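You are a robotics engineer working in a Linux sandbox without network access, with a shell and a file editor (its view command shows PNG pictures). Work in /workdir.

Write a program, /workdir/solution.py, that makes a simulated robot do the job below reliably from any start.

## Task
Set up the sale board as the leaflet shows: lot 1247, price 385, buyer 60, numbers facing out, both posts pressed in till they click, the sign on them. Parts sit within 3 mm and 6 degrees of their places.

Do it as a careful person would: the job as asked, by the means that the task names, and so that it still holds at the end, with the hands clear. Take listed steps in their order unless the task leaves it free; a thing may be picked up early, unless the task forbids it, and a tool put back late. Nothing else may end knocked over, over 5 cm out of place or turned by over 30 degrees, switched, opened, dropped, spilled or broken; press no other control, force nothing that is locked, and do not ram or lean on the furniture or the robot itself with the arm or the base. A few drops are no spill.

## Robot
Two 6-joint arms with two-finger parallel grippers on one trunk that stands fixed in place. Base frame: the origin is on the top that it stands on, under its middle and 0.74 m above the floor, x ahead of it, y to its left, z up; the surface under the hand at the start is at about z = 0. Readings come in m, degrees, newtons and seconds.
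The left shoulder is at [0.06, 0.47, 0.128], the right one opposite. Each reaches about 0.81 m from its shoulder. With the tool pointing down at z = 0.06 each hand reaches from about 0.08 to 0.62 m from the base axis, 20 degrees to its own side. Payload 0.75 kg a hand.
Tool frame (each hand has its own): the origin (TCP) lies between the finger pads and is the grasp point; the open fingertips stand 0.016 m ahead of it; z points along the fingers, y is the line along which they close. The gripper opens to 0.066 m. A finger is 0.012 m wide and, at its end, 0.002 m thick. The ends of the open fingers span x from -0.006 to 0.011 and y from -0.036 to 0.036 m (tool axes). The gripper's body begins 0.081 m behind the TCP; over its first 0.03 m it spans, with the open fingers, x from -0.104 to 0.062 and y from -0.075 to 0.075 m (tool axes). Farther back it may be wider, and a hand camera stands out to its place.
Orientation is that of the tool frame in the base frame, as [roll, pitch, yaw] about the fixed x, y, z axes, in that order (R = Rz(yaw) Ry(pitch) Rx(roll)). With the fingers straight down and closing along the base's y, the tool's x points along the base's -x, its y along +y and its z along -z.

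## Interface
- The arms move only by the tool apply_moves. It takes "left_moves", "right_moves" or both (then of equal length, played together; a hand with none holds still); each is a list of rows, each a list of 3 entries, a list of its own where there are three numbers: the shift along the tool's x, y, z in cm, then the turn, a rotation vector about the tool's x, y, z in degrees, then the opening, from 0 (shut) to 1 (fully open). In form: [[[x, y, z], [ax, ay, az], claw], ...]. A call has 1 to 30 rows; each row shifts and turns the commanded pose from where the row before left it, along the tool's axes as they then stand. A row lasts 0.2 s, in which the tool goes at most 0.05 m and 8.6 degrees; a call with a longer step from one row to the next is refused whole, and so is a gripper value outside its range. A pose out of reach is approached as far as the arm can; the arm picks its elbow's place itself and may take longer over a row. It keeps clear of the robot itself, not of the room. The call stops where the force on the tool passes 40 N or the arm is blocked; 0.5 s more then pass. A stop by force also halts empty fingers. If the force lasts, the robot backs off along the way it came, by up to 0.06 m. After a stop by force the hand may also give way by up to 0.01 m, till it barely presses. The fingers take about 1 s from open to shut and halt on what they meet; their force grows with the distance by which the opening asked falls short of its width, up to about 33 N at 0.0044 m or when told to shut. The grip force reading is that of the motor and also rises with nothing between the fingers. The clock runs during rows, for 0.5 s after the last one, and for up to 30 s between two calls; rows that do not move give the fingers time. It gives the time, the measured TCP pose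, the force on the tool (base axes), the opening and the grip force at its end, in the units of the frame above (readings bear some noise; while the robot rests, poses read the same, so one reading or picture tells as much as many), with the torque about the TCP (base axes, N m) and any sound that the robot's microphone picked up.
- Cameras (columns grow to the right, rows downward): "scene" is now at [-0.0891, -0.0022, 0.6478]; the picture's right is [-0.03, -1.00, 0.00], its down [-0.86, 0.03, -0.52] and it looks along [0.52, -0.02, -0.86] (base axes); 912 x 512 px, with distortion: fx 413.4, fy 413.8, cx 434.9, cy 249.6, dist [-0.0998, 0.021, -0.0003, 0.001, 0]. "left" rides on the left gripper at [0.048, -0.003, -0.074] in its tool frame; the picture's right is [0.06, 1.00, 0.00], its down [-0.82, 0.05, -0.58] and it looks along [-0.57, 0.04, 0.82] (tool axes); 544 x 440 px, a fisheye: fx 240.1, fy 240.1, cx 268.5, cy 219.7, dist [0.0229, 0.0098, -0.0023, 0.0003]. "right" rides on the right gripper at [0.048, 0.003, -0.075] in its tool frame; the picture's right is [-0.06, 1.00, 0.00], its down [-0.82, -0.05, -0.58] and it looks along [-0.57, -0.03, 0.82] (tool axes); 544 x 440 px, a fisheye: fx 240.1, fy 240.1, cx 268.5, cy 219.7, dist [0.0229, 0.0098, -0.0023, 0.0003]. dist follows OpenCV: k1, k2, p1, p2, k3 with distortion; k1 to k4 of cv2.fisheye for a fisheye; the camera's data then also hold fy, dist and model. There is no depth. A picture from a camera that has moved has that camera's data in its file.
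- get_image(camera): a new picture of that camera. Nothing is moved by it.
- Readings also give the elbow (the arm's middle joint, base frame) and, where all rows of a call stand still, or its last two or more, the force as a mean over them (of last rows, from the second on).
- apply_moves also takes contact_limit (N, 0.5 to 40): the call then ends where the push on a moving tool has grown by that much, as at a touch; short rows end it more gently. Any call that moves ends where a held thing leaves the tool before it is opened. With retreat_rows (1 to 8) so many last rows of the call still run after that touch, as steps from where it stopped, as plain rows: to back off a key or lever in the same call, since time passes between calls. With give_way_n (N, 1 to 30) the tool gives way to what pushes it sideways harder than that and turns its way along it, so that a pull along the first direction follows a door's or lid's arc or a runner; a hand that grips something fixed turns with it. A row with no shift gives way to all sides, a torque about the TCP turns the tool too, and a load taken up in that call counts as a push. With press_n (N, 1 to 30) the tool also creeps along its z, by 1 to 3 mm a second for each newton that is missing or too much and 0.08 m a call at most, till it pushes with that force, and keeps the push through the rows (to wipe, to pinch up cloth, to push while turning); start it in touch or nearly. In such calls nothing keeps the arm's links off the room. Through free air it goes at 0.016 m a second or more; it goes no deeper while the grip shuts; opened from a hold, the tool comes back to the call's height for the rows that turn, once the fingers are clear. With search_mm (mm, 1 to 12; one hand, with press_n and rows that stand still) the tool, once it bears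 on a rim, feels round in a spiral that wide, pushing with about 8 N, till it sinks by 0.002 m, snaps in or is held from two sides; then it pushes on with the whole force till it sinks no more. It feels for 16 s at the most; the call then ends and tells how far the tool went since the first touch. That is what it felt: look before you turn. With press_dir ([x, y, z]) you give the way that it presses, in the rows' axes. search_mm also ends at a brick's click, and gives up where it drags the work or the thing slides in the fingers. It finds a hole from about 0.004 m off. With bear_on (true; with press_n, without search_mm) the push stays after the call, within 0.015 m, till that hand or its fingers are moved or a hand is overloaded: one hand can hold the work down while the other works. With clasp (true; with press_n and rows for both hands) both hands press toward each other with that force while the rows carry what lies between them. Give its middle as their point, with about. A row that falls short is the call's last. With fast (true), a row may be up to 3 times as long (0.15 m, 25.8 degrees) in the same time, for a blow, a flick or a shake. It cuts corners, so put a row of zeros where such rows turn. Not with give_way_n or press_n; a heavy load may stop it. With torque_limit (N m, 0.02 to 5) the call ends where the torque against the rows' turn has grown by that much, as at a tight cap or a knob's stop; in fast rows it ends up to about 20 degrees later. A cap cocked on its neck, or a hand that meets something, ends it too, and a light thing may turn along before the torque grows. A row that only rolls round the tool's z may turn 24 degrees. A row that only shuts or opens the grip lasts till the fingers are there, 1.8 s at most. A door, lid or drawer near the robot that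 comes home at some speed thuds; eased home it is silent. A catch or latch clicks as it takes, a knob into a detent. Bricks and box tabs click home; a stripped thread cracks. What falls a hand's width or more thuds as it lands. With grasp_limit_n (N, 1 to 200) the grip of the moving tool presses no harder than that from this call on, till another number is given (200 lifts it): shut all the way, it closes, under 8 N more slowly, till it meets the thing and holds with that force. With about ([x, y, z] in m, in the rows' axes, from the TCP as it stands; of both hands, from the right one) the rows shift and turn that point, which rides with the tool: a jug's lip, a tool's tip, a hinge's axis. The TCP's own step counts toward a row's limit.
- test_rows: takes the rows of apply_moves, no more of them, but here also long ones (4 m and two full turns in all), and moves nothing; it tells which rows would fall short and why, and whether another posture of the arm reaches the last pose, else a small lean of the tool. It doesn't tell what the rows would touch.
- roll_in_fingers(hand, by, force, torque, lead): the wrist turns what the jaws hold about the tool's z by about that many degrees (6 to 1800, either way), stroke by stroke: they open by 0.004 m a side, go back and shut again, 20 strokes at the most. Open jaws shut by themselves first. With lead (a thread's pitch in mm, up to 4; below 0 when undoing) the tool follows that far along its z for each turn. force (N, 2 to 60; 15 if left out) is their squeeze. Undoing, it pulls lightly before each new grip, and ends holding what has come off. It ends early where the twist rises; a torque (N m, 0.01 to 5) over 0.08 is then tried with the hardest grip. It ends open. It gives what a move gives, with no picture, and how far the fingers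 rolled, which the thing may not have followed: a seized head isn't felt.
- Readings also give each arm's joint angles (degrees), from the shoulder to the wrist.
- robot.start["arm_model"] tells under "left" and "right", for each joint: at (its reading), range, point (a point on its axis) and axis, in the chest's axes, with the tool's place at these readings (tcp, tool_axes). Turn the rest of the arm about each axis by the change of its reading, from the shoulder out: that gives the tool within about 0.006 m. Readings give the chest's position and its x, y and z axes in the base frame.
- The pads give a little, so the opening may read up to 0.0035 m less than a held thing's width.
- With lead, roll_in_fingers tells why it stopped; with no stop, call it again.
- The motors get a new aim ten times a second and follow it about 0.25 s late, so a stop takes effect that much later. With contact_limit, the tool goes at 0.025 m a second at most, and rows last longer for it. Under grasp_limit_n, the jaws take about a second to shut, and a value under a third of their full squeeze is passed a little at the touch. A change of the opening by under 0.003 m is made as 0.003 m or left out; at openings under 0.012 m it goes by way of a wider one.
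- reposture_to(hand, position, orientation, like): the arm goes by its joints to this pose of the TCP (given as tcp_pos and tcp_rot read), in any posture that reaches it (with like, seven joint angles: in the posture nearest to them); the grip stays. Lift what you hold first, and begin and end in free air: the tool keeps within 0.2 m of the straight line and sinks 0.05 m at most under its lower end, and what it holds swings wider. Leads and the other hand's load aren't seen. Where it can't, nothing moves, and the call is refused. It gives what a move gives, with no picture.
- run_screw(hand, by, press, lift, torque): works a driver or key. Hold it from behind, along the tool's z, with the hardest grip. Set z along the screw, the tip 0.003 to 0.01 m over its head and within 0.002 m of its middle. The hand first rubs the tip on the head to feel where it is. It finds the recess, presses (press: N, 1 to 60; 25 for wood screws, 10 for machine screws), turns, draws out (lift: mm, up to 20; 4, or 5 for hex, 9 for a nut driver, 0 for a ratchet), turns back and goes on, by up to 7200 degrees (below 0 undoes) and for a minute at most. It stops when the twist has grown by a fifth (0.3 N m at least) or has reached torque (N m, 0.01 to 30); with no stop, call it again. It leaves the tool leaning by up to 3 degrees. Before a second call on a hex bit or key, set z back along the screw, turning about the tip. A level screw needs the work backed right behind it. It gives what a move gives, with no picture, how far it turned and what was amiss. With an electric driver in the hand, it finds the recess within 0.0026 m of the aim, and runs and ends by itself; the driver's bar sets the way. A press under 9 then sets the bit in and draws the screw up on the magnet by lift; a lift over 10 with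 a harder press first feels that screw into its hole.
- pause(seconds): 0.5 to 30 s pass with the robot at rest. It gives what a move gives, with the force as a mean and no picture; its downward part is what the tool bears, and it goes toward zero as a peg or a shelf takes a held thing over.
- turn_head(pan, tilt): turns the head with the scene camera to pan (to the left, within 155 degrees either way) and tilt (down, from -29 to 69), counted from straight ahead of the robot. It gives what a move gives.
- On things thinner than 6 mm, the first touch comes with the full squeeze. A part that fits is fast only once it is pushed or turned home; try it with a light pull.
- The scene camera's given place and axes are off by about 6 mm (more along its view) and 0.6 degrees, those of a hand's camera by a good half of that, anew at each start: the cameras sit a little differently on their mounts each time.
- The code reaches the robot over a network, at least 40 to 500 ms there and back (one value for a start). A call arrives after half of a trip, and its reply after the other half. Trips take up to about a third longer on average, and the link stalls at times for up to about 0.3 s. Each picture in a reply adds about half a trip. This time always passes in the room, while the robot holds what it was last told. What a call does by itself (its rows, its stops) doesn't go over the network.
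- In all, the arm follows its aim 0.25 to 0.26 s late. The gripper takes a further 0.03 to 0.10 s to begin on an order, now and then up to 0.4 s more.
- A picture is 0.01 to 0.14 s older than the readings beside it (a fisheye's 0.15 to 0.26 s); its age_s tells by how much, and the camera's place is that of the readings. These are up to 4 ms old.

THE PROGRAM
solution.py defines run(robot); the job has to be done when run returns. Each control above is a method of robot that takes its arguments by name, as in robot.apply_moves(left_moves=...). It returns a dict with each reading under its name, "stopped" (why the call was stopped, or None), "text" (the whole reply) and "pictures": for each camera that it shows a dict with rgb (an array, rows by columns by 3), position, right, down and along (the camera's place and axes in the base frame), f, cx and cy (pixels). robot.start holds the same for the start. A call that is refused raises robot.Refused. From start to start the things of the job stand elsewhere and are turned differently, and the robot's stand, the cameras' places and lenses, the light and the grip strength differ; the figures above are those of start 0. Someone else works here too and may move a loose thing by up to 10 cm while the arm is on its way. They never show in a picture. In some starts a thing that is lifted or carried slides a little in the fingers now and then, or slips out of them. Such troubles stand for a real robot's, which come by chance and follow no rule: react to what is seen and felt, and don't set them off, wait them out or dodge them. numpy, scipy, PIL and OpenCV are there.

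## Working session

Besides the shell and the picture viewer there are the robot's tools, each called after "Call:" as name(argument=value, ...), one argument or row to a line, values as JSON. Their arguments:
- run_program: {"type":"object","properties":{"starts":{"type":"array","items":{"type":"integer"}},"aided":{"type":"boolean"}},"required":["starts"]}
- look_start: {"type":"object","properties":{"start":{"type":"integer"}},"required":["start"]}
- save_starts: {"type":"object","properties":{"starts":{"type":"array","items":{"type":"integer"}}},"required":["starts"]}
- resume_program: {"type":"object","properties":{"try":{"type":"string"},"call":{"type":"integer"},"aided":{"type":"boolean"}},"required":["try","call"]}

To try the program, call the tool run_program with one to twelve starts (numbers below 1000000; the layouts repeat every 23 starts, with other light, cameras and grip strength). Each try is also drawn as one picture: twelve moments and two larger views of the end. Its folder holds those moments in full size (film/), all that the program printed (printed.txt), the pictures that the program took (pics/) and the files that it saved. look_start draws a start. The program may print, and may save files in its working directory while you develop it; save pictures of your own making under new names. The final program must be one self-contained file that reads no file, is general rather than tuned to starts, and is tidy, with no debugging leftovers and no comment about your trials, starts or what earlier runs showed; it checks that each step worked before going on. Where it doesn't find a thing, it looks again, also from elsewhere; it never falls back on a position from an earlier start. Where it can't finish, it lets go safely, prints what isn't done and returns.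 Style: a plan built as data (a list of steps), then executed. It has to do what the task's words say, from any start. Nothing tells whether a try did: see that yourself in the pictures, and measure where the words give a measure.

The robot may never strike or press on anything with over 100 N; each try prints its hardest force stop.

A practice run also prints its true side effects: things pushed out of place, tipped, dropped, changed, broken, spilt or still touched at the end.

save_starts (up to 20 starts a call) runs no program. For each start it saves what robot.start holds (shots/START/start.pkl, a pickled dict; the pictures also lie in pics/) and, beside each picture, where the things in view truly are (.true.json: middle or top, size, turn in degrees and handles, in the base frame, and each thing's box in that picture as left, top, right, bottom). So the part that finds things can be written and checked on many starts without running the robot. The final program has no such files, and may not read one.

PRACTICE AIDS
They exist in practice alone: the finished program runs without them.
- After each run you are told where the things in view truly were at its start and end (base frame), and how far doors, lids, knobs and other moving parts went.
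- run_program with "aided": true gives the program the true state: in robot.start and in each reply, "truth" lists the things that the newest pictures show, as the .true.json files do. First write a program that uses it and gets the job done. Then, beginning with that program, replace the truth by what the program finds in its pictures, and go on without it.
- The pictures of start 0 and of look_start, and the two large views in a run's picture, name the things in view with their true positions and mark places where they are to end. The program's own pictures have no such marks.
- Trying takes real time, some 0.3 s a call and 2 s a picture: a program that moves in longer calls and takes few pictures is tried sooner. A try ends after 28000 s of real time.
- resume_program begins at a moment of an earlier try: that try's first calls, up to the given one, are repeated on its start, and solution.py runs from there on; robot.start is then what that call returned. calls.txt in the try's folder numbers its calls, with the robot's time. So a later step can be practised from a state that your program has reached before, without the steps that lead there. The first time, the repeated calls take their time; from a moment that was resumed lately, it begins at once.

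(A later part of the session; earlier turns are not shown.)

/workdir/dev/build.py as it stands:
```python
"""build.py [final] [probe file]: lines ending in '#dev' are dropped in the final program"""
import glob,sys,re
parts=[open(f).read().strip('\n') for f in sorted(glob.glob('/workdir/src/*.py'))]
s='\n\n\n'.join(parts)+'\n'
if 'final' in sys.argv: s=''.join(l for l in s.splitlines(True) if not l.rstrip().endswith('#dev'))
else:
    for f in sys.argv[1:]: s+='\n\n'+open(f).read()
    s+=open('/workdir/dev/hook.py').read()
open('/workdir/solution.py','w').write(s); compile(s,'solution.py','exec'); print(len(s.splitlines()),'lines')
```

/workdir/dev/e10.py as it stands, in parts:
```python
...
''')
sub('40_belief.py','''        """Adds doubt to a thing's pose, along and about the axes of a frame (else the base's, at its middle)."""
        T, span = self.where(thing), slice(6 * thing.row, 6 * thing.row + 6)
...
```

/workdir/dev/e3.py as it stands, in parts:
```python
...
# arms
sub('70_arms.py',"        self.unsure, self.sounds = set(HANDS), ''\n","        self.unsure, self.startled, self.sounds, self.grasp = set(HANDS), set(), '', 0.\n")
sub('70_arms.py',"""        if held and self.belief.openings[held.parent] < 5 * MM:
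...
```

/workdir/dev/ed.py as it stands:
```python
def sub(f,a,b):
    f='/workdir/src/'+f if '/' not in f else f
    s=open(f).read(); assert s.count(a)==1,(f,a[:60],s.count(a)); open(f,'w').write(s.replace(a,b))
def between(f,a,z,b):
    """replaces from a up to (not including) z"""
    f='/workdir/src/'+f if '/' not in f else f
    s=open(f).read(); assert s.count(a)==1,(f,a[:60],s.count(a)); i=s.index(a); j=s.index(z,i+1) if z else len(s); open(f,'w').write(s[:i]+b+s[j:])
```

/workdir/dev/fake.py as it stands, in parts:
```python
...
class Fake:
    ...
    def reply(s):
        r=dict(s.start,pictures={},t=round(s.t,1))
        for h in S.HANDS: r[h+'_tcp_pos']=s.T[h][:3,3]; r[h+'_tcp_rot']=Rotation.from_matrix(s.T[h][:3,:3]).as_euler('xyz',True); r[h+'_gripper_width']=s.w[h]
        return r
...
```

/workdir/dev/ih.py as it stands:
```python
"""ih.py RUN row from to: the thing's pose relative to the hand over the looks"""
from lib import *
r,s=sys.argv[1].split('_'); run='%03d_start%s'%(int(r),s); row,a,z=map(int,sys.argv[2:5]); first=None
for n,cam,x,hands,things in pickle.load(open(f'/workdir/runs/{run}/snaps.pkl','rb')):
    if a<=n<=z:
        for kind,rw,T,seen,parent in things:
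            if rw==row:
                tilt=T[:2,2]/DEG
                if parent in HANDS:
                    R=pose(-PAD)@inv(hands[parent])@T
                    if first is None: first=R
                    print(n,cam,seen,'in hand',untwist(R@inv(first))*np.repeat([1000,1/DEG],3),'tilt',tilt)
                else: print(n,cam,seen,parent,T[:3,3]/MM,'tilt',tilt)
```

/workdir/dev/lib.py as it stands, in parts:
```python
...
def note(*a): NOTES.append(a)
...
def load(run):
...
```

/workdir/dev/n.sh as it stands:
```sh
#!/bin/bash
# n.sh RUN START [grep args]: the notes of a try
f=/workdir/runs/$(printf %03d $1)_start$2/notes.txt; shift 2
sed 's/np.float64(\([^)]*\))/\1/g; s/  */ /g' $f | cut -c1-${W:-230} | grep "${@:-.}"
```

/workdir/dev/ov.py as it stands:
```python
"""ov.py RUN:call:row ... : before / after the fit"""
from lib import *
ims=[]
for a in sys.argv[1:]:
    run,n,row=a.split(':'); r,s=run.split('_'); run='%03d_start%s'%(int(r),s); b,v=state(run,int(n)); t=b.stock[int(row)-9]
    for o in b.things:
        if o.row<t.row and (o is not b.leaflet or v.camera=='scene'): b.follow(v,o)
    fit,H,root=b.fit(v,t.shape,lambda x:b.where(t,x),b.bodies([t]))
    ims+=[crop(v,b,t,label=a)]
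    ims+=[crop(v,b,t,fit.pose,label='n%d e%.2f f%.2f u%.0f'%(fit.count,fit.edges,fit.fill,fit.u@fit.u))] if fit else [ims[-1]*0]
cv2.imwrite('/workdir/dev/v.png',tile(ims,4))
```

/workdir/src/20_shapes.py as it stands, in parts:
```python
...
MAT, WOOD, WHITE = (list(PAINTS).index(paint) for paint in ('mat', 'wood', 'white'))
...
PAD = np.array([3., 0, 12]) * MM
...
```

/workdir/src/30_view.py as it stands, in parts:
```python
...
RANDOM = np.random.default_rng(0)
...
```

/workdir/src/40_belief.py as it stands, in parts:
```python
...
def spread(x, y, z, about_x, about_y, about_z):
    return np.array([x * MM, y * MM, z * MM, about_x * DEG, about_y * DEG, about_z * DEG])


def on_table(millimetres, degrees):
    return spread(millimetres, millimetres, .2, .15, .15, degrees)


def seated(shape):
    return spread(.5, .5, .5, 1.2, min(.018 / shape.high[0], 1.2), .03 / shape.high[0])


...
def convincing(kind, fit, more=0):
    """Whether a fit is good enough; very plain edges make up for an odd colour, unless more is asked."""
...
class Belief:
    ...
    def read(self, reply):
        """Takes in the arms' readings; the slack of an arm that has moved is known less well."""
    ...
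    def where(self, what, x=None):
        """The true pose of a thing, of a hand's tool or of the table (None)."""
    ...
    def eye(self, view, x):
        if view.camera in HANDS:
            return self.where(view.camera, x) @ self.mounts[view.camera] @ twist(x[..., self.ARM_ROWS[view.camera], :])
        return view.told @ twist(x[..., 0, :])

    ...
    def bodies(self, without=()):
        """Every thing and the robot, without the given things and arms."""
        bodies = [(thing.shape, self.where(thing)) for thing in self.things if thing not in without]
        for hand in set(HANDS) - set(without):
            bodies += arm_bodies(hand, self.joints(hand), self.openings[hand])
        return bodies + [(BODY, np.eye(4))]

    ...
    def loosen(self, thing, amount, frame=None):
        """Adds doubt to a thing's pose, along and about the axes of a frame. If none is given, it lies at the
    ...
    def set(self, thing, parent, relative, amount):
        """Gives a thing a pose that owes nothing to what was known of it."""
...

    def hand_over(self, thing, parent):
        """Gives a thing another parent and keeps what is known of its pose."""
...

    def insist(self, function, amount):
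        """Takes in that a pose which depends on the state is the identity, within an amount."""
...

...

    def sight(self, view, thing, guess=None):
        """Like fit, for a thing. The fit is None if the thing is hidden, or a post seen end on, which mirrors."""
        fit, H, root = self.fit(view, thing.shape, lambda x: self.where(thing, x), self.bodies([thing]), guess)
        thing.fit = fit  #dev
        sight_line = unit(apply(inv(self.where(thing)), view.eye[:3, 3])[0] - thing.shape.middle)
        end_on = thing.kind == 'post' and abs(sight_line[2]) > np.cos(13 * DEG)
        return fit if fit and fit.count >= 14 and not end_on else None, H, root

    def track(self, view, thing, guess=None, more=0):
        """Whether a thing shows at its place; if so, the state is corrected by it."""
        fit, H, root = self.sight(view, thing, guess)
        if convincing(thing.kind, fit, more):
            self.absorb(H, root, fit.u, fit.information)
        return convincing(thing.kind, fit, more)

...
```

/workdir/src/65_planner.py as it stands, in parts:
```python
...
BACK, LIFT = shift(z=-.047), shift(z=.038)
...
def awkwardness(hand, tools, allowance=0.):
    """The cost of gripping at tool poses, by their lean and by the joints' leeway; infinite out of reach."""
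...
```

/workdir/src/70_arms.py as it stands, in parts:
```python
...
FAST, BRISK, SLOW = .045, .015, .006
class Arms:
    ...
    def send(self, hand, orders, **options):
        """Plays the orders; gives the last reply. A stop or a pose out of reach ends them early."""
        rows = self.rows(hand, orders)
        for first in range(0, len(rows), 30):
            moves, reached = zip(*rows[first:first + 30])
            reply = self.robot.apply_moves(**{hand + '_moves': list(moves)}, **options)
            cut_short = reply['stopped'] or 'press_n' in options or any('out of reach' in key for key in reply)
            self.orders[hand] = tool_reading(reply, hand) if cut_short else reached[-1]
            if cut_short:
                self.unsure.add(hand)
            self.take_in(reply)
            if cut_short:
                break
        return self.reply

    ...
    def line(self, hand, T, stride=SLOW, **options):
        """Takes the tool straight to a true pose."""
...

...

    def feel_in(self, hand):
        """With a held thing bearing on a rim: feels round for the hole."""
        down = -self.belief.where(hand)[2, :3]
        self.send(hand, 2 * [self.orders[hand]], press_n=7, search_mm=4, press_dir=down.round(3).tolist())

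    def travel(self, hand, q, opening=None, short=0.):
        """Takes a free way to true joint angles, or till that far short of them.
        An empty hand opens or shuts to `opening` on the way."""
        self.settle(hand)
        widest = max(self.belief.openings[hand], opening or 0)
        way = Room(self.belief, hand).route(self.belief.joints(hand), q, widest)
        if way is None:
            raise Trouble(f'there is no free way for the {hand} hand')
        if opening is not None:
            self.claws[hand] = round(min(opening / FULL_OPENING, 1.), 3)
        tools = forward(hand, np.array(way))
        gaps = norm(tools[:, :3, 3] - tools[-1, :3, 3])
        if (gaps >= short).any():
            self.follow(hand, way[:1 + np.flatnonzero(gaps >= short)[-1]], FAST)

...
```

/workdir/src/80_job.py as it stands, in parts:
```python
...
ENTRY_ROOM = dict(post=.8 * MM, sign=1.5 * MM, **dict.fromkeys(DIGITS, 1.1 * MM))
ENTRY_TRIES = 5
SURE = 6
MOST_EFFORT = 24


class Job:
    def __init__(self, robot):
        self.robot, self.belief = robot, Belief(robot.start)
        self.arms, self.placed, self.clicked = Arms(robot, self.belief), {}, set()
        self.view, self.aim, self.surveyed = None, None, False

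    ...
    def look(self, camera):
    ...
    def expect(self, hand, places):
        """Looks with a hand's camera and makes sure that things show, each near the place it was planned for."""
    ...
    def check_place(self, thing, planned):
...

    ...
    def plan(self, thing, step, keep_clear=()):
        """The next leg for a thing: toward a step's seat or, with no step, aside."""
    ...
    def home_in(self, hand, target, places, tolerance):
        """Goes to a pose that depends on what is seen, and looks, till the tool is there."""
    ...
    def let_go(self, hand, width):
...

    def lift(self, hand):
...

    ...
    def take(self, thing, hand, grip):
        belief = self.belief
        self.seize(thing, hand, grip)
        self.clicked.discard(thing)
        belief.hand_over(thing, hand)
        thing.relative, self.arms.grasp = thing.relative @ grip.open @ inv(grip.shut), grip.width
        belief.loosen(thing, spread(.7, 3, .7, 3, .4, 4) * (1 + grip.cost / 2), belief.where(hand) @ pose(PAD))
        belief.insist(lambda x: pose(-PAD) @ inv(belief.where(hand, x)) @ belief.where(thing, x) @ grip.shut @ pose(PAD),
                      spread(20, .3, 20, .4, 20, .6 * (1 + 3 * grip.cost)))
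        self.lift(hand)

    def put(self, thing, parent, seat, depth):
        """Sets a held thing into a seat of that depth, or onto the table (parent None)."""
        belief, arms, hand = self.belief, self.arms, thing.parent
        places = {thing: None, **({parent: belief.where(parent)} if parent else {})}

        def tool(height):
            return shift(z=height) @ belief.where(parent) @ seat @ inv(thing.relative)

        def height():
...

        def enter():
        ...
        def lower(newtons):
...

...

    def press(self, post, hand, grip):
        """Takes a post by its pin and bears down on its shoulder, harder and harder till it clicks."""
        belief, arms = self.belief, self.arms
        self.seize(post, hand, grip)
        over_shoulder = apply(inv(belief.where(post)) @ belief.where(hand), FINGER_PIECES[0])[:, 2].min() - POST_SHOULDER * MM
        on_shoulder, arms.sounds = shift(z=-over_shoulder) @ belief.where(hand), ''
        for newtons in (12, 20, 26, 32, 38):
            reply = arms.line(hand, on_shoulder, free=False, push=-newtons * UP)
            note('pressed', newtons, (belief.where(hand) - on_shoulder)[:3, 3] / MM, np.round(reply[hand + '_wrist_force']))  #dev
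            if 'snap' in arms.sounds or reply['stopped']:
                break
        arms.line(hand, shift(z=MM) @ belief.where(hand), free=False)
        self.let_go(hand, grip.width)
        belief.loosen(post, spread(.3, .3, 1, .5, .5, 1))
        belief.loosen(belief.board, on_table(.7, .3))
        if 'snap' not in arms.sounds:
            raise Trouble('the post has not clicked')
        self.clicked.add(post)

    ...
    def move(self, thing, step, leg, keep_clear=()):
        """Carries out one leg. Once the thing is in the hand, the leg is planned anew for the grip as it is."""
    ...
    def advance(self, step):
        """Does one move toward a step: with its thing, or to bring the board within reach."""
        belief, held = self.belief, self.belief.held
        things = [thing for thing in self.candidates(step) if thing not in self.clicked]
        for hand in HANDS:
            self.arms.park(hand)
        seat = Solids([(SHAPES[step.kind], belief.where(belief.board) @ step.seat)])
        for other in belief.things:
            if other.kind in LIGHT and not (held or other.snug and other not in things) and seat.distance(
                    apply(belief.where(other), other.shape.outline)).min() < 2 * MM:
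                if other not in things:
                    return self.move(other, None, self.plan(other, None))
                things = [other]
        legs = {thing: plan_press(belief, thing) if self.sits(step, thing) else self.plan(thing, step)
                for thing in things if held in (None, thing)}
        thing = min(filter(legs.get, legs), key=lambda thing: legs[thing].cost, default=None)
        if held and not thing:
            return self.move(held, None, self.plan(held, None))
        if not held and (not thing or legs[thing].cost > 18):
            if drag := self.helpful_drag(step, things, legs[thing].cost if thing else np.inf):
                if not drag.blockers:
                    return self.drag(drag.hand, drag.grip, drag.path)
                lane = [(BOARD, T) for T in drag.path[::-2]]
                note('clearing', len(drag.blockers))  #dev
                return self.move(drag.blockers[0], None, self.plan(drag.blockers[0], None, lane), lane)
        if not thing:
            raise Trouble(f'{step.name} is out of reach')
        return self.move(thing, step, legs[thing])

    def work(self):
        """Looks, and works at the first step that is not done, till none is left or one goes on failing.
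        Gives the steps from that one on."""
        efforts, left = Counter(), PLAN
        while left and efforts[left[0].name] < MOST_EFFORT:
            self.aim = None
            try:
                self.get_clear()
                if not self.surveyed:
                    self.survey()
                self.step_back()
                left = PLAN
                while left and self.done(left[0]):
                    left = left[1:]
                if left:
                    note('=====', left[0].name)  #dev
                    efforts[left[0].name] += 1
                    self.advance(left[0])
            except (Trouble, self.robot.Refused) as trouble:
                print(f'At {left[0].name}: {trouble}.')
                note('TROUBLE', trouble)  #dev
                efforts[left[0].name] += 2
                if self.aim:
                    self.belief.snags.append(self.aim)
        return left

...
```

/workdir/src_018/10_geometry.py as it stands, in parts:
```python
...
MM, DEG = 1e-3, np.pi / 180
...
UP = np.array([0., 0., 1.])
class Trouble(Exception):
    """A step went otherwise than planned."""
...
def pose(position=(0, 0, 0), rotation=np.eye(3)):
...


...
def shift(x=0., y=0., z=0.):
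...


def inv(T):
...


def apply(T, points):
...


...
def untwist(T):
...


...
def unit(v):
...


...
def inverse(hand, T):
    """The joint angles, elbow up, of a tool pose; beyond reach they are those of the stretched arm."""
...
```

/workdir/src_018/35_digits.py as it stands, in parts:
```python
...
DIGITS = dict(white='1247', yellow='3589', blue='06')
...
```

Call:
run_program(
  starts=[0,3,6,11],
  aided=true,
)

```text
start 0: the program ran to its end; ended at 942 s after 610 calls; force stops 0; side effects: none; picture: runs/024_start0/film.png
truly, at the start (base frame, m): stepped board middle [0.318, -0.094, 0.066], turned -90.0 degrees; figure three block middle [0.132, -0.076, 0.028], turned 142.0 degrees; figure one block middle [0.024, 0.105, 0.028], turned -144.0 degrees; figure zero block middle [0.242, 0.221, 0.028], turned 148.0 degrees; figure seven block middle [0.555, 0.131, 0.028], turned -82.0 degrees; figure five block middle [0.134, 0.121, 0.028], turned 92.0 degrees; figure four block middle [0.503, -0.132, 0.028], turned 8.0 degrees; figure six block middle [0.222, -0.466, 0.028], turned 2.0 degrees; figure eight block middle [0.173, -0.315, 0.028], turned 134.0 degrees; figure two block middle [0.355, -0.308, 0.028], turned 17.0 degrees; red sign middle [0.365, 0.381, 0.025], turned 151.0 degrees; brass post middle [0.443, -0.434, 0.052], turned -106.0 degrees; brass post middle [0.427, -0.487, 0.052], turned -106.0 degrees; post holder middle [0.435, -0.46, 0.012], turned -106.0 degrees; outer cheek middle [0.362, 0.653, 0.015], turned -90.0 degrees; leaflet middle [0.605, -0.39, 0.133], turned -86.0 degrees
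truly, at the end (base frame, m): stepped board middle [0.318, -0.094, 0.066], turned -90.0 degrees; figure three block middle [0.294, -0.12, 0.074], turned -90.0 degrees; figure one block middle [0.35, -0.072, 0.112], turned -90.0 degrees; figure zero block middle [0.242, 0.221, 0.028], turned 148.0 degrees; figure seven block middle [0.555, 0.131, 0.028], turned -82.0 degrees; figure five block middle [0.134, 0.121, 0.028], turned 92.0 degrees; figure four block middle [0.35, -0.168, 0.112], turned -90.0 degrees; figure six block middle [0.238, -0.168, 0.036], turned -90.0 degrees; figure eight block middle [0.294, -0.167, 0.074], turned -90.0 degrees; figure two block middle [0.35, -0.119, 0.112], turned -90.0 degrees; red sign middle [0.365, 0.381, 0.025], turned 151.0 degrees; brass post middle [0.401, 0.026, 0.121], turned 117.0 degrees; brass post middle [0.403, -0.214, 0.121], turned 0.0 degrees; dome nut middle [0.135, 0.585, 0.011], turned -56.0 degrees; middle cheek middle [0.265, 0.659, 0.014], turned -90.0 degrees; post holder middle [0.433, -0.461, 0.012], turned -107.0 degrees
The sale board is set up.
calls 611 pictures 80 t 941.8 cpu 36

start 3: the program ran to its end; ended at 1179 s after 641 calls; force stops 0; side effects: none; picture: runs/024_start3/film.png
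truly, at the start (base frame, m): stepped board middle [0.39, -0.041, 0.066], turned 93.0 degrees; figure three block middle [0.228, 0.394, 0.028], turned 130.0 degrees; figure one block middle [0.139, 0.083, 0.028], turned 103.0 degrees; figure zero block middle [0.487, 0.327, 0.028], turned -52.0 degrees; figure seven block middle [0.189, 0.038, 0.028], turned 142.0 degrees; figure five block middle [0.487, 0.273, 0.028], turned -16.0 degrees; figure four block middle [0.099, 0.057, 0.028], turned -84.0 degrees; figure six block middle [0.419, -0.418, 0.028], turned -171.0 degrees; figure eight block middle [0.128, -0.202, 0.028], turned -67.0 degrees; figure two block middle [0.196, -0.226, 0.028], turned -45.0 degrees; red sign middle [0.398, 0.162, 0.025], turned -1.0 degrees; brass post middle [0.249, -0.335, 0.052], turned -55.0 degrees; brass post middle [0.281, -0.38, 0.052], turned -55.0 degrees; post holder middle [0.265, -0.358, 0.012], turned -55.0 degrees; figure nine block middle [0.305, 0.273, 0.028], turned -87.0 degrees; leaflet middle [0.622, -0.402, 0.133], turned -92.0 degrees
truly, at the end (base frame, m): stepped board middle [0.39, -0.041, 0.066], turned 93.0 degrees; figure three block middle [0.412, -0.014, 0.074], turned 93.0 degrees; figure one block middle [0.359, -0.066, 0.112], turned 93.0 degrees; figure zero block middle [0.487, 0.327, 0.028], turned -52.0 degrees; figure seven block middle [0.189, 0.038, 0.028], turned 142.0 degrees; figure five block middle [0.487, 0.273, 0.028], turned -16.0 degrees; figure four block middle [0.354, 0.031, 0.112], turned 92.0 degrees; figure six block middle [0.466, 0.036, 0.036], turned 93.0 degrees; figure eight block middle [0.41, 0.034, 0.074], turned 92.0 degrees; figure two block middle [0.356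, -0.018, 0.112], turned 93.0 degrees; red sign middle [0.398, 0.162, 0.025], turned -1.0 degrees; brass post middle [0.424, -0.306, 0.048], turned -11.0 degrees; brass post middle [0.281, -0.381, 0.052], turned -54.0 degrees; post holder middle [0.264, -0.358, 0.012], turned -55.0 degrees; figure nine block middle [0.305, 0.273, 0.028], turned -87.0 degrees; dome nut middle [0.135, 0.635, 0.011], turned -56.0 degrees
At the left post: the post does not show where it should.
At the left post: the post does not show where it should.
At the left post: the post does not show where it should.
At the left post: the post does not show where it should.
At the left post: the post does not show where it should.
At the left post: the post does not show where it should.
At the left post: the post does not show where it should.
At the left post: the post does not show where it should.
Not done: the left post, the right post.
calls 642 pictures 121 t 1178.5 cpu 72

start 6: the program ran to its end; ended at 1124 s after 685 calls; force stops 0; side effects: none; picture: runs/024_start6/film.png
truly, at the start (base frame, m): stepped board middle [0.281, -0.036, 0.066], turned 31.0 degrees; figure three block middle [0.3, 0.207, 0.028], turned 179.0 degrees; figure one block middle [0.126, 0.204, 0.028], turned 38.0 degrees; figure zero block middle [0.215, 0.239, 0.028], turned 103.0 degrees; figure seven block middle [0.545, 0.13, 0.028], turned 41.0 degrees; figure five block middle [0.16, 0.36, 0.028], turned -53.0 degrees; figure four block middle [0.203, -0.253, 0.028], turned 1.0 degrees; figure six block middle [0.335, -0.26, 0.028], turned -42.0 degrees; figure eight block middle [0.274, -0.274, 0.028], turned -109.0 degrees; figure two block middle [0.413, -0.247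, 0.028], turned -104.0 degrees; red sign middle [0.373, 0.284, 0.025], turned 100.0 degrees; brass post middle [0.318, -0.348, 0.052], turned -94.0 degrees; brass post middle [0.314, -0.404, 0.052], turned -94.0 degrees; post holder middle [0.316, -0.376, 0.012], turned -94.0 degrees; figure nine block middle [0.305, 0.273, 0.028], turned -87.0 degrees; outer cheek middle [0.362, 0.703, 0.015], turned -90.0 degrees
truly, at the end (base frame, m): stepped board middle [0.281, -0.037, 0.066], turned 31.0 degrees; figure three block middle [0.314, -0.045, 0.074], turned 31.0 degrees; figure one block middle [0.244, -0.021, 0.112], turned 31.0 degrees; figure zero block middle [0.215, 0.239, 0.028], turned 103.0 degrees; figure seven block middle [0.545, 0.13, 0.028], turned 41.0 degrees; figure five block middle [0.16, 0.36, 0.028], turned -53.0 degrees; figure four block middle [0.326, 0.028, 0.112], turned 31.0 degrees; figure six block middle [0.384, -0.068, 0.036], turned 31.0 degrees; figure eight block middle [0.355, -0.019, 0.074], turned 31.0 degrees; figure two block middle [0.286, 0.004, 0.112], turned 31.0 degrees; red sign middle [0.373, 0.284, 0.025], turned 100.0 degrees; brass post middle [0.134, -0.027, 0.121], turned 179.0 degrees; brass post middle [0.339, 0.097, 0.121], turned -134.0 degrees; post holder middle [0.316, -0.376, 0.012], turned -94.0 degrees; figure nine block middle [0.305, 0.273, 0.028], turned -87.0 degrees; dome nut middle [0.135, 0.635, 0.011], turned -56.0 degrees
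The sale board is set up.
calls 686 pictures 92 t 1124.1 cpu 47

start 11: the program ran to its end; ended at 1212 s after 775 calls; force stops 0; side effects: none; picture: runs/024_start11/film.png
truly, at the start (base frame, m): stepped board middle [0.318, -0.069, 0.066], turned 87.0 degrees; figure three block middle [0.155, -0.16, 0.028], turned -170.0 degrees; figure one block middle [0.525, 0.154, 0.028], turned 8.0 degrees; figure zero block middle [0.136, 0.202, 0.028], turned 100.0 degrees; figure seven block middle [0.129, -0.065, 0.028], turned -63.0 degrees; figure five block middle [0.151, 0.051, 0.028], turned -50.0 degrees; figure four block middle [0.389, -0.297, 0.028], turned 169.0 degrees; figure six block middle [0.287, -0.402, 0.028], turned -158.0 degrees; figure eight block middle [0.205, -0.416, 0.028], turned 98.0 degrees; figure two block middle [0.316, -0.3, 0.028], turned -106.0 degrees; red sign middle [0.31, 0.287, 0.025], turned -91.0 degrees; brass post middle [0.234, -0.273, 0.052], turned -77.0 degrees; brass post middle [0.247, -0.328, 0.052], turned -77.0 degrees; leaflet middle [0.546, -0.38, 0.133], turned -88.0 degrees; outer cheek middle [0.312, 0.653, 0.015], turned -90.0 degrees; plate rest middle [0.265, 0.655, 0.006], turned -90.0 degrees
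truly, at the end (base frame, m): stepped board middle [0.316, -0.064, 0.066], turned 87.0 degrees; figure three block middle [0.341, -0.041, 0.074], turned 87.0 degrees; figure one block middle [0.283, -0.085, 0.112], turned 87.0 degrees; figure zero block middle [0.136, 0.202, 0.028], turned 100.0 degrees; figure seven block middle [0.129, -0.065, 0.028], turned -63.0 degrees; figure five block middle [0.151, 0.051, 0.028], turned -50.0 degrees; figure four block middle [0.288, 0.011, 0.112], turned 86.0 degrees; figure six block middle [0.399, 0.004, 0.036], turned 87.0 degrees; figure eight block middle [0.344, 0.008, 0.074], turned 87.0 degrees; figure two block middle [0.285, -0.037, 0.112], turned 87.0 degrees; red sign middle [0.31, 0.287, 0.025], turned -91.0 degrees; brass post middle [0.225, -0.179, 0.121], turned -29.0 degrees; brass post middle [0.239, 0.061, 0.121], turned 43.0 degrees; post holder middle [0.24, -0.3, 0.012], turned -77.0 degrees; middle cheek middle [0.215, 0.659, 0.014], turned -90.0 degrees; outer cheek middle [0.312, 0.653, 0.015], turned -90.0 degrees
The sale board is set up.
calls 776 pictures 127 t 1212.0 cpu 72
```

```bash
cd /workdir/dev && cat > t_ey.py <<'E'
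import pickle,glob,sys,numpy as np
np.set_printoptions(precision=1,suppress=True,linewidth=200)
O=sum([pickle.load(open(f,'rb')) for f in sorted(glob.glob(f'/workdir/runs/{sys.argv[1]}_start*/entry.pkl'))],[])
for nm,sel in (('block',lambda o:o[0]!='post'),('post',lambda o:o[0]=='post')):
    A=np.array([o[1:] for o in O if sel(o)],float)
    print(nm,len(A),'e hist',np.histogram(A[:,9],np.arange(-2,8,.5))[0])
    for ax in (0,1):
        for st in (.006,.0007):
            a=A[(A[:,0]%2==ax)&(A[:,1]==st)]
            print('  axis',ax,'stride',st,[(lo,int((s:=a[(a[:,2+ax]>=lo)&(a[:,2+ax]<hi)])[:,9].__gt__(2.4).sum()),len(s)) for lo,hi in ((-2.4,-1.6),(-1.6,-.8),(-.8,0),(0,.8),(.8,1.6),(1.6,2.4))])
    p=A[abs(A[:,11]-A[:,10])>=2]; print('  misses',(A[:,9]<2.4).sum(),'pivots',len(p)); print(p[:,[0,2,3,4,5,6,7,8,9,10,11]])
E
python t_ey.py 024; W=170 ./n.sh 24 3 . | grep -v "home\|plan\|=====" | tail -32 | head -20
```

```text
block 316 e hist [ 0  0  2  3 30 35 24 23 15 17 26 26 23 25 21 20  8  5  5]
  axis 0 stride 0.006 [(-2.4, 7, 15), (-1.6, 7, 11), (-0.8, 14, 17), (0, 12, 12), (0.8, 4, 12), (1.6, 1, 11)]
  axis 0 stride 0.0007 [(-2.4, 8, 16), (-1.6, 9, 13), (-0.8, 14, 15), (0, 12, 13), (0.8, 10, 17), (1.6, 1, 8)]
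  axis 1 stride 0.006 [(-2.4, 5, 15), (-1.6, 10, 16), (-0.8, 7, 11), (0, 9, 11), (0.8, 2, 6), (1.6, 8, 18)]
  axis 1 stride 0.0007 [(-2.4, 6, 14), (-1.6, 6, 7), (-0.8, 8, 12), (0, 11, 14), (0.8, 9, 14), (1.6, 6, 18)]
  misses 130 pivots 4
[[12.  -2.   0.  -2.9  0.2  3.  -0.5  1.2  0.5  0.   2. ]
 [ 6.   2.3  0.   1.6 -0.9  6.9 -0.2 -0.6  2.   0.   3. ]
 [ 6.   1.   0.   1.1 -0.1  1.6  0.7  0.4  1.   0.   2. ]
 [ 8.   2.2  0.   2.6 -0.4  3.6  0.4  0.6  1.7  1.   3. ]]
post 42 e hist [ 0  1  1  4  6 10  2  3  1  2  1  4  2  0  1  3  0  0  1]
  axis 0 stride 0.006 [(-2.4, 1, 2), (-1.6, 1, 3), (-0.8, 4, 5), (0, 1, 1), (0.8, 0, 0), (1.6, 1, 2)]
  axis 0 stride 0.0007 [(-2.4, 1, 1), (-1.6, 1, 2), (-0.8, 0, 1), (0, 1, 3), (0.8, 0, 1), (1.6, 0, 2)]
  axis 1 stride 0.006 [(-2.4, 0, 0), (-1.6, 0, 1), (-0.8, 0, 0), (0, 1, 2), (0.8, 0, 1), (1.6, 1, 1)]
  axis 1 stride 0.0007 [(-2.4, 2, 6), (-1.6, 0, 4), (-0.8, 0, 0), (0, 0, 1), (0.8, 0, 1), (1.6, 0, 2)]
  misses 27 pivots 6
[[ 1.   0.   2.2  1.3  3.1  0.4 -1.4  2.2 -0.4  0.   4. ]
 [ 4.  -2.3  0.  -2.1 -0.9  0.6 -1.1  0.5  3.9  1.   3. ]
 [ 1.   0.   2.4 -0.2  2.5  2.1 -2.2  0.9 -0.   1.   3. ]
 [12.   1.6  0.   2.   0.9  1.2  1.8  0.3  0.3  0.   2. ]
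 [ 0.  -1.1  0.  -0.7  0.6  2.1 -0.   0.1 -0.3  0.   2. ]
 [ 4.   1.3  0.   2.7  0.5  0.6  1.8  0.2  0.9  0.   2. ]]
[435 t=802.7] lowered to 0.2 3 [-2. 3. 7.]
[438 t=806.9] put yellow [ 0.04 -0.16 -0.11 0.32 -0.5 0.02] (63, 1.0)
[446 t=823.2] shut blue 16.8 for 18.0
[453 t=838.6] lowered to -0.8 1.5 [2. 2. 6.]
[456 t=842.5] put blue [-1.17 -2.16 -0.03 0.01 -0.01 -0.37] (73, 1.0)
[465 t=864.3] shut blue 16.8 for 18.0
[529 t=968.6] entered 4.8 [-0.5 0. ]
[530 t=969.9] lowered to -0.0 3 [-2. 2. 6.]
[533 t=973.8] put blue [-0.05 -0.05 -0.21 -0.38 0.25 0.06] (57, 1.0)
[542 t=993.9] shut post 12.8 for 14.0
[547 t=1001.8] miss right white 16 0.15 [(19, 0.76, 0.1, 0), (23, 0.91, 0.14, 2)]
[552 t=1007.7] miss right white 16 0.15 [(19, 0.73, 0.24, 0), (20, 0.93, 0.23, 2)]
[557 t=1013.6] miss right white 16 0.15 [(19, 0.9, 0.08, 0), (20, 0.93, 0.09, 0)]
[564 t=1023.7] entered 0.5 [3.1 2.4]
[566 t=1025.3] miss right post 13 0.3 [(100, 0.2, 0.73, 0), (87, 0.56, 0.97, 4)]
[566 t=1025.3] miss right post 13 14.999999999999998 [(87, 0.56, 0.97, 4), (105, 0.9, 1.0, 2)]
[566 t=1025.3] miss right white 16 0.15 [(17, 0.56, 0.22, 0), (19, 0.83, 0.18, 1)]
[582 t=1045.1] entered -0.5 [3.3 1.8]
[584 t=1046.7] miss right post 13 0.3 [(105, 0.05, 0.71, 0), (82, 0.41, 0.97, 1)]
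[584 t=1046.7] miss right post 13 14.999999999999998 [(105, 0.05, 0.71, 0), (91, 0.78, 1.0, 0)]
```

```bash
cd /workdir/dev && W=170 ./n.sh 24 3 . | awk -F'[][ ]' '$2>=584 && $2<=600' | head; OMP_NUM_THREADS=1 python ih.py 24_3 13 560 600; OMP_NUM_THREADS=1 python ov.py 22_201:386:13 22_201:391:13 22_201:396:13 24_3:584:13
```

```text
[584 t=1046.7] miss right post 13 0.3 [(105, 0.05, 0.71, 0), (82, 0.41, 0.97, 1)]
[584 t=1046.7] miss right post 13 14.999999999999998 [(105, 0.05, 0.71, 0), (91, 0.78, 1.0, 0)]
[584 t=1046.7] home 0 [ 0.06 1.11 -2. ] 7.03
[587 t=1050.2] home 1 [0.02 0.77 0.07] 1.12
[589 t=1052.2] home 2 [0.43 1.57 0.01] 1.68
[591 t=1054.0] home 3 [0.21 1.12 0.52] 1.18
[592 t=1056.3] entered -1.5 [1.5 2.6]
[594 t=1057.9] miss right post 13 0.3 [(94, 0.08, 0.53, 0), (65, 0.24, 0.6, 4)]
[594 t=1057.9] miss right post 13 14.999999999999998 [(94, 0.08, 0.53, 0), (76, 0.73, 0.65, 1)]
[594 t=1057.9] home 0 [ 0.49 1.12 -3.7 ] 7.68
566 right True in hand [-0. -0. -0.  0.  0.  0.] tilt [7.45 1.51]
569 right True in hand [ 0.33 -0.1  -0.05  0.19  0.23 -0.22] tilt [-0.48 -0.5 ]
574 right True in hand [ 0.37 -0.14 -0.03  0.25  0.28 -0.31] tilt [-0.23 -0.25]
577 right True in hand [ 0.4  -0.17 -0.03  0.31  0.31 -0.36] tilt [-0.   -0.08]
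581 right True in hand [ 0.42 -0.19 -0.03  0.35  0.33 -0.4 ] tilt [ 0.06 -0.07]
584 right True in hand [ 0.58 -0.13 -1.68  0.34 -7.27 -0.31] tilt [7.68 0.1 ]
587 right True in hand [ 1.04 -0.15 -1.82  0.45 -6.96 -0.49] tilt [-0.36 -0.52]
589 right True in hand [ 1.05 -0.18 -1.77  0.47 -6.86 -0.47] tilt [-0.17 -0.17]
591 right True in hand [ 1.09 -0.2  -1.76  0.48 -6.8  -0.43] tilt [-0.21 -0.12]
594 right True in hand [  1.12  -0.02  -4.86   0.24 -15.26  -0.44] tilt [8.54 0.5 ]
599 right False in hand [  1.13  -0.02  -4.88   0.24 -15.25  -0.44] tilt [-0.06 -0.56]
```

View /workdir/dev/v.png

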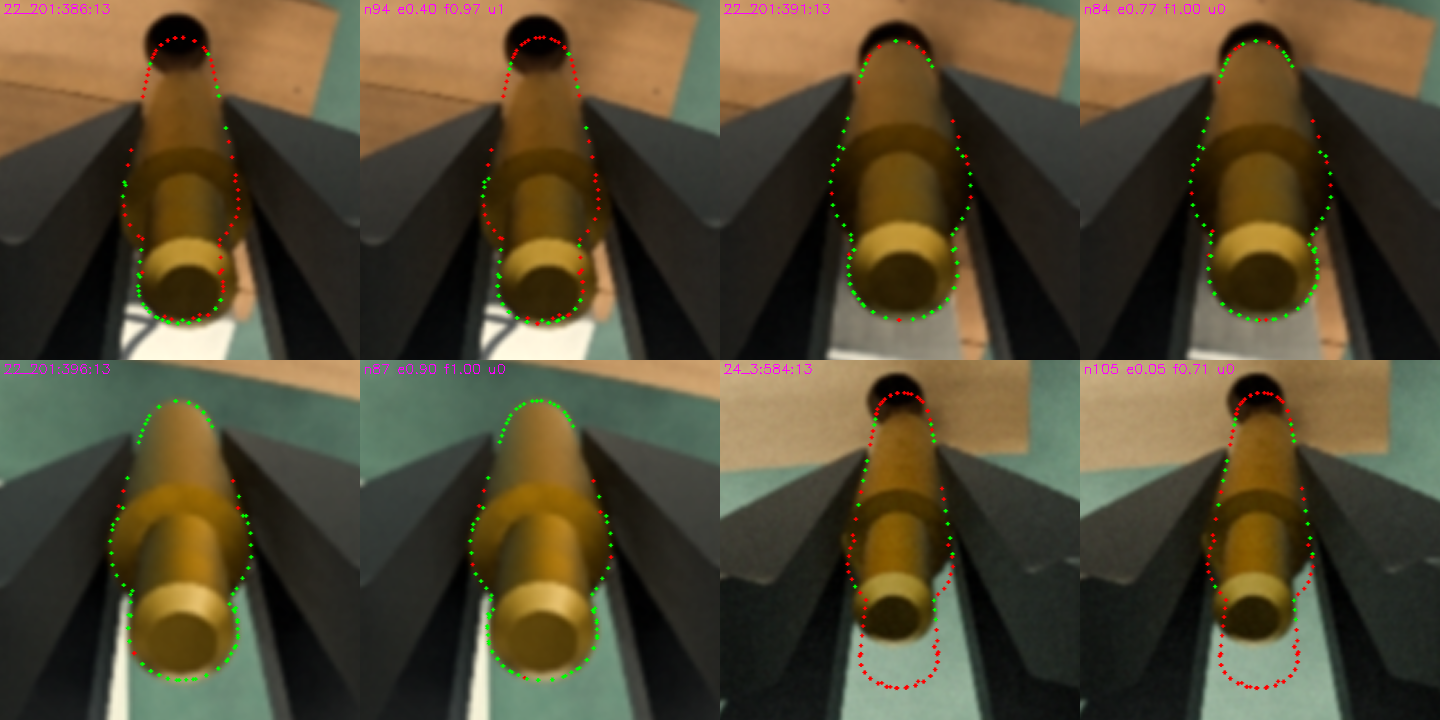

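```bash
cd /workdir && cp -r src src_022
cd dev && cat ed.py && python - <<'E'
from ed import *
between('80_job.py','        def enter():','        def lower(newtons):','''        def enter():
            for tries in range(ENTRY_TRIES):
                aside = pose(RANDOM.normal(0, max(tries - 1, 0) * .3 * ENTRY_ROOM[thing.kind], 3) * (1, 1, 0))
                if tries:
                    arms.line(hand, aside @ tool(depth + 5 * MM), free=False)
                    self.expect(hand, places)
                if thing.kind == 'sign':
                    belief.loosen(thing, spread(3, 0, 0, 0, 0, 0), belief.where(thing))
                    self.look('scene')
                self.home_in(hand, lambda: aside @ tool(depth + 4 * MM), places, ENTRY_ROOM[thing.kind])
                if thing.kind in DIGITS:
                    arms.line(hand, aside @ tool(depth - 4 * MM), CREEP, free=False)
                    note('touched', round((depth - height()) / MM, 1))  #dev
                if thing.kind not in DIGITS or height() < depth - 2.2 * MM:
                    arms.line(hand, aside @ tool(depth - 7.5 * MM), free=False)
                note('entered', round((depth - height()) / MM, 1), np.round(apply(inv(belief.where(parent) @ seat) @ belief.where(thing), np.zeros(3))[0, :2] / MM, 1))  #dev
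                if height() < depth - 3.5 * MM:
                    return
            if thing.kind not in DIGITS:
                arms.feel_in(hand)
                note('felt', round((depth - height()) / MM, 1), arms.reply['text'].split('first touch')[-1][:30])  #dev

''')
E
sed -n '/def put/,/def press/p' ../src/80_job.py | sed -n 30,75p
```

```text
def sub(f,a,b):
    f='/workdir/src/'+f if '/' not in f else f
    s=open(f).read(); assert s.count(a)==1,(f,a[:60],s.count(a)); open(f,'w').write(s.replace(a,b))
def between(f,a,z,b):
    """replaces from a up to (not including) z"""
    f='/workdir/src/'+f if '/' not in f else f
    s=open(f).read(); assert s.count(a)==1,(f,a[:60],s.count(a)); i=s.index(a); j=s.index(z,i+1) if z else len(s); open(f,'w').write(s[:i]+b+s[j:])
            if thing.kind not in DIGITS:
                arms.feel_in(hand)
                note('felt', round((depth - height()) / MM, 1), arms.reply['text'].split('first touch')[-1][:30])  #dev

        def lower(newtons):
            arms.line(hand, shift(z=-height()) @ belief.where(hand), free=False, push=-newtons * UP)
            note('lowered to', round(height() / MM, 1), newtons, np.round(arms.reply[hand + '_wrist_force']))  #dev

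        self.aim = hand, tool(0)
        for short in (.12, 0)[parent is None:]:
            arms.travel(hand, inverse(hand, tool(LIFT[2, 3])), short=short)
            belief.loosen(thing, spread(.3, .3, 2.5, .2, .2, .2) + spread(0, 0, 0, 1, 1, 0) * (thing.kind == 'sign'))
            self.expect(hand, {thing: None} if short else places)
            for what, planned in places.items():
                self.check_place(what, planned)
        if not np.isfinite(awkwardness(hand, tool(0)[None], 2 * DEG)):
            raise Trouble(f'the {thing.name} has turned in the fingers')
        self.home_in(hand, lambda: tool(LIFT[2, 3]), places, 5 * MM)
        arms.sounds = ''
        try:
            if depth:
                enter()
                for newtons in (3, 9):
                    if height() < depth - 3.5 * MM and (newtons < 9 or height() > 2 * MM):
                        lower(newtons)
                if height() > depth / 2:
                    belief.loosen(thing, spread(2, .3, 3, .3, 6, .3), belief.where(hand) @ pose(PAD))
                    raise Trouble(f'the {thing.name} does not go in')
            else:
                self.home_in(hand, lambda: tool(5 * MM), places, 4 * MM)
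                lower(1.5)
        except Trouble:
            self.lift(hand)
            raise
        if parent:
            belief.loosen(parent, on_table(.4, .15))
            belief.set(thing, parent, seat, seated(thing.shape))
        else:
            belief.hand_over(thing, None)
            belief.loosen(thing, spread(1.5, 1.5, 3, 1.5, 1.5, 1.5))
            belief.insist(lambda x: inv(seat) @ belief.where(thing, x), spread(50, 50, .2, .15, .15, 50))
        self.let_go(hand, belief.openings[hand])
        if thing.kind == 'post' and 'snap' in arms.sounds:
            self.clicked.add(thing)
        self.expect(hand, {thing: None})
        note('put', thing.kind, untwist(inv(seat) @ thing.relative) * np.repeat([1000, 1 / DEG], 3), thing.fit and (thing.fit.count, round(thing.fit.edges, 2)))  #dev
```

```bash
cd /workdir/dev && python - <<'E'
from ed import *
between('80_job.py','    def put(self, thing, parent, seat, depth):','    def press(self','''    def enter(self, thing, tool, depth, places):
        """Starts a held thing into a seat; tool gives the hand's pose for a height over the seat's floor.
        After each miss it casts about more widely. A block first touches lightly, or a miss would cock it."""
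        belief, arms, hand, room = self.belief, self.arms, thing.parent, ENTRY_ROOM[thing.kind]
        for misses in range(ENTRY_TRIES):
            aside = pose(RANDOM.normal(0, .35 * room * max(misses - 1, 0), 3) * (1, 1, 0))
            if misses:
                arms.line(hand, aside @ tool(depth + 5 * MM), free=False)
                self.expect(hand, places)
            if thing.kind == 'sign':
                belief.loosen(thing, spread(3, 0, 0, 0, 0, 0), belief.where(thing))
                self.look('scene')
            self.home_in(hand, lambda: aside @ tool(depth + 4 * MM), places, room)
            for reach, least, stride in (LIGHT_TOUCH, FIRM_TOUCH) if thing.kind in DIGITS else (FIRM_TOUCH,):
                arms.line(hand, aside @ tool(depth - reach), stride, free=False)
                sunk = (tool(depth) - belief.where(hand))[2, 3]
                note('entered' if sunk < least or reach > .005 else 'touched', round(sunk / MM, 1), np.round((belief.where(hand) - tool(0))[:2, 3] / MM, 1))  #dev
                if sunk < least:
                    break
            else:
                return
        self.mishaps += 1
        raise Trouble(f'the {thing.name} does not find its seat')

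    def put(self, thing, parent, seat, depth):
        """Sets a held thing into a seat of that depth, or onto the table (parent None), if need be unseen."""
        belief, arms, hand = self.belief, self.arms, thing.parent
        held = {thing: None} if parent or self.mishaps < MOST_MISHAPS else {}
        places = {**held, parent: belief.where(parent)} if parent else held

        def tool(height):
            return shift(z=height) @ belief.where(parent) @ seat @ inv(thing.relative)

        def lower(newtons):
            """Bears down on the seat's floor; gives the height that is left."""
            arms.line(hand, shift(z=(tool(0) - belief.where(hand))[2, 3]) @ belief.where(hand), free=False,
                      push=-newtons * UP)
            note('lowered to', round((belief.where(hand) - tool(0))[2, 3] / MM, 1), newtons, np.round(arms.reply[hand + '_wrist_force']))  #dev
            return (belief.where(hand) - tool(0))[2, 3]

        self.aim = hand, tool(0)
        for short in (.12, 0)[parent is None:]:
            arms.travel(hand, inverse(hand, tool(LIFT[2, 3])), short=short)
            belief.loosen(thing, spread(.3, .3, 2.5, .2, .2, .2) + spread(0, 0, 0, 1, 1, 0) * (thing.kind == 'sign'))
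            self.expect(hand, held if short else places)
            for what, planned in places.items():
                self.check_place(what, planned)
        if not np.isfinite(awkwardness(hand, tool(0)[None], 2 * DEG)):
            raise Trouble(f'the {thing.name} has turned in the fingers')
        self.home_in(hand, lambda: tool(LIFT[2, 3]), places, 5 * MM)
        arms.sounds = ''
        try:
            if depth:
                self.enter(thing, tool, depth, places)
                if lower(3) > 2 * MM and lower(9) > depth / 2:
                    belief.loosen(thing, spread(2, .3, 3, .3, 6, .3), belief.where(hand) @ pose(PAD))
                    raise Trouble(f'the {thing.name} does not go in')
            else:
                self.home_in(hand, lambda: tool(5 * MM), places, 4 * MM)
                lower(1.5)
        except Trouble:
            self.lift(hand)
            raise
        if parent:
            belief.loosen(parent, on_table(.4, .15))
            belief.set(thing, parent, seat, seated(thing.shape))
        else:
            belief.hand_over(thing, None)
            belief.loosen(thing, spread(1.5, 1.5, 3, 1.5, 1.5, 1.5))
            belief.insist(lambda x: inv(seat) @ belief.where(thing, x), spread(50, 50, .2, .15, .15, 50))
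        self.let_go(hand, belief.openings[hand])
        if thing.kind == 'post' and 'snap' in arms.sounds:
            self.clicked.add(thing)
        self.expect(hand, {thing: None})
        note('put', thing.kind, untwist(inv(seat) @ thing.relative) * np.repeat([1000, 1 / DEG], 3), thing.fit and (thing.fit.count, round(thing.fit.edges, 2)))  #dev

''')
sub('80_job.py','''ENTRY_TRIES = 5
SURE = 6
MOST_EFFORT = 24
''','''# A touch on a seat: how far the hand aims past the rim, how far the thing must then have sunk, and the stride.
LIGHT_TOUCH, FIRM_TOUCH = (4 * MM, 2.2 * MM, .7 * MM), (7.5 * MM, 3.5 * MM, SLOW)
ENTRY_TRIES = 6
SURE = 6
MOST_MISHAPS = 2
MOST_EFFORT = 30
''')
sub('80_job.py',"self.view, self.aim, self.surveyed = None, None, False","self.view, self.aim, self.surveyed, self.mishaps = None, None, False, 0")
sub('80_job.py',"""        self.clicked.discard(thing)
""","""        self.clicked.discard(thing)
        self.mishaps = 0
""")
sub('80_job.py',"""        if held and not thing:
            return self.move(held, None, self.plan(held, None))
""","""        if held and (not thing or self.mishaps >= MOST_MISHAPS):
            if (aside := self.plan(held, None)) or not thing:
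                return self.move(held, None, aside)
""")
sub('80_job.py',"""                efforts[left[0].name] += 2
""","""                efforts[left[0].name] += 2
                self.mishaps += 1
""")
between('70_arms.py','    def feel_in(','    def travel(','')
sub('70_arms.py',"reply['stopped'] or 'press_n' in options or any(","reply['stopped'] or any(")
between('40_belief.py','    def sight(self','    def track(','''    def sight(self, view, thing, guess=None):
        """Like fit, for a thing. The fit is None if the thing is hidden, or a post seen end on, which mirrors,
        unless that is in the hand and shows plainly."""
        fit, H, root = self.fit(view, thing.shape, lambda x: self.where(thing, x), self.bodies([thing]), guess)
        thing.fit = fit  #dev
        sight_line = unit(apply(inv(self.where(thing)), view.eye[:3, 3])[0] - thing.shape.middle)
        end_on = thing.kind == 'post' and abs(sight_line[2]) > np.cos(13 * DEG)
        if end_on and not (thing.parent == view.camera and convincing(thing.kind, fit, .2)):
            return None, H, root
        return fit if fit and fit.count >= 14 else None, H, root

''')
E
grep -n "def merit" -A8 ../src/30_view.py
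```

```text
185:def merit(fit):
186-    return fit.edges + .2 * fit.fill - .004 * fit.u @ fit.u - 2 / fit.count if fit else -np.inf
187-
188-
189-def fit_shape(view, shape, T, others, root, guess=None, tries=3):
190-    """Fits the pose T @ twist(root @ u) to the picture, where u is standard normal beforehand."""
191-    def pixels_at(u, points):
192-        return view.project(apply(T @ twist(u @ root.T), points))
193-
```

```bash
cd /workdir/dev && cp ../src_022/40_belief.py ../src/40_belief.py && python - <<'E'
import pickle,numpy as np
R=pickle.load(open('bj.pkl','rb'))
A=np.array([r[2:-1] for r in R],float); a=A[A[:,0]==1]
for lo,hi in ((-90,-25),(-25,-15),(-15,-5),(-5,5),(5,15),(15,25),(25,90)):
    b=a[(a[:,9]>lo)&(a[:,9]<=hi)]
    if len(b): print('lean',lo,hi,len(b),(b[:,3]>3.5).mean().round(2),(b[:,4:6]-b[:,6:8]).mean(0).round(2),(b[:,4:6]-b[:,6:8]).std(0).round(2))
E
```

```text
lean -90 -25 26 0.58 [0.42 0.01] [0.77 0.41]
lean -25 -15 15 0.8 [0.45 0.1 ] [0.5  0.29]
lean -15 -5 4 0.75 [0.13 0.24] [0.44 0.34]
lean -5 5 23 0.78 [-0.44 -0.25] [0.61 0.68]
```

```bash
cd /workdir && python dev/build.py && cat > dev/chk.py <<'E'
"""chk.py RUN: did each try do the job (by the last truth seen of each thing)? plus counts"""
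import sys,glob,pickle,re,numpy as np
W=dict(one=('1',0,3),two=('2',0,2),four=('4',0,1),seven=('7',0,0),three=('3',1,2),eight=('8',1,1),five=('5',1,0),six=('6',2,1),zero=('0',2,0))
for run in sys.argv[1:]:
  for d in sorted(glob.glob(f'/workdir/runs/{int(run):03d}_start*'),key=lambda d:int(d.split('start')[1])):
    N=open(d+'/notes.txt').read()
    e=[float(x) for x in re.findall(r'entered (-?[\d.]+)',N)]
    tr=re.findall(r'\[(\d+) [^\]]*\] TROUBLE (.*)',N)
    print(d.split('/')[-1],'entries',len(e),'miss',sum(x<3.5 for x in e),'legs',N.count('====='),'lost',N.count('] lost'),'|','; '.join(f'{n} {t}' for n,t in tr)[:400])
E
```

```text
2019 lines
```

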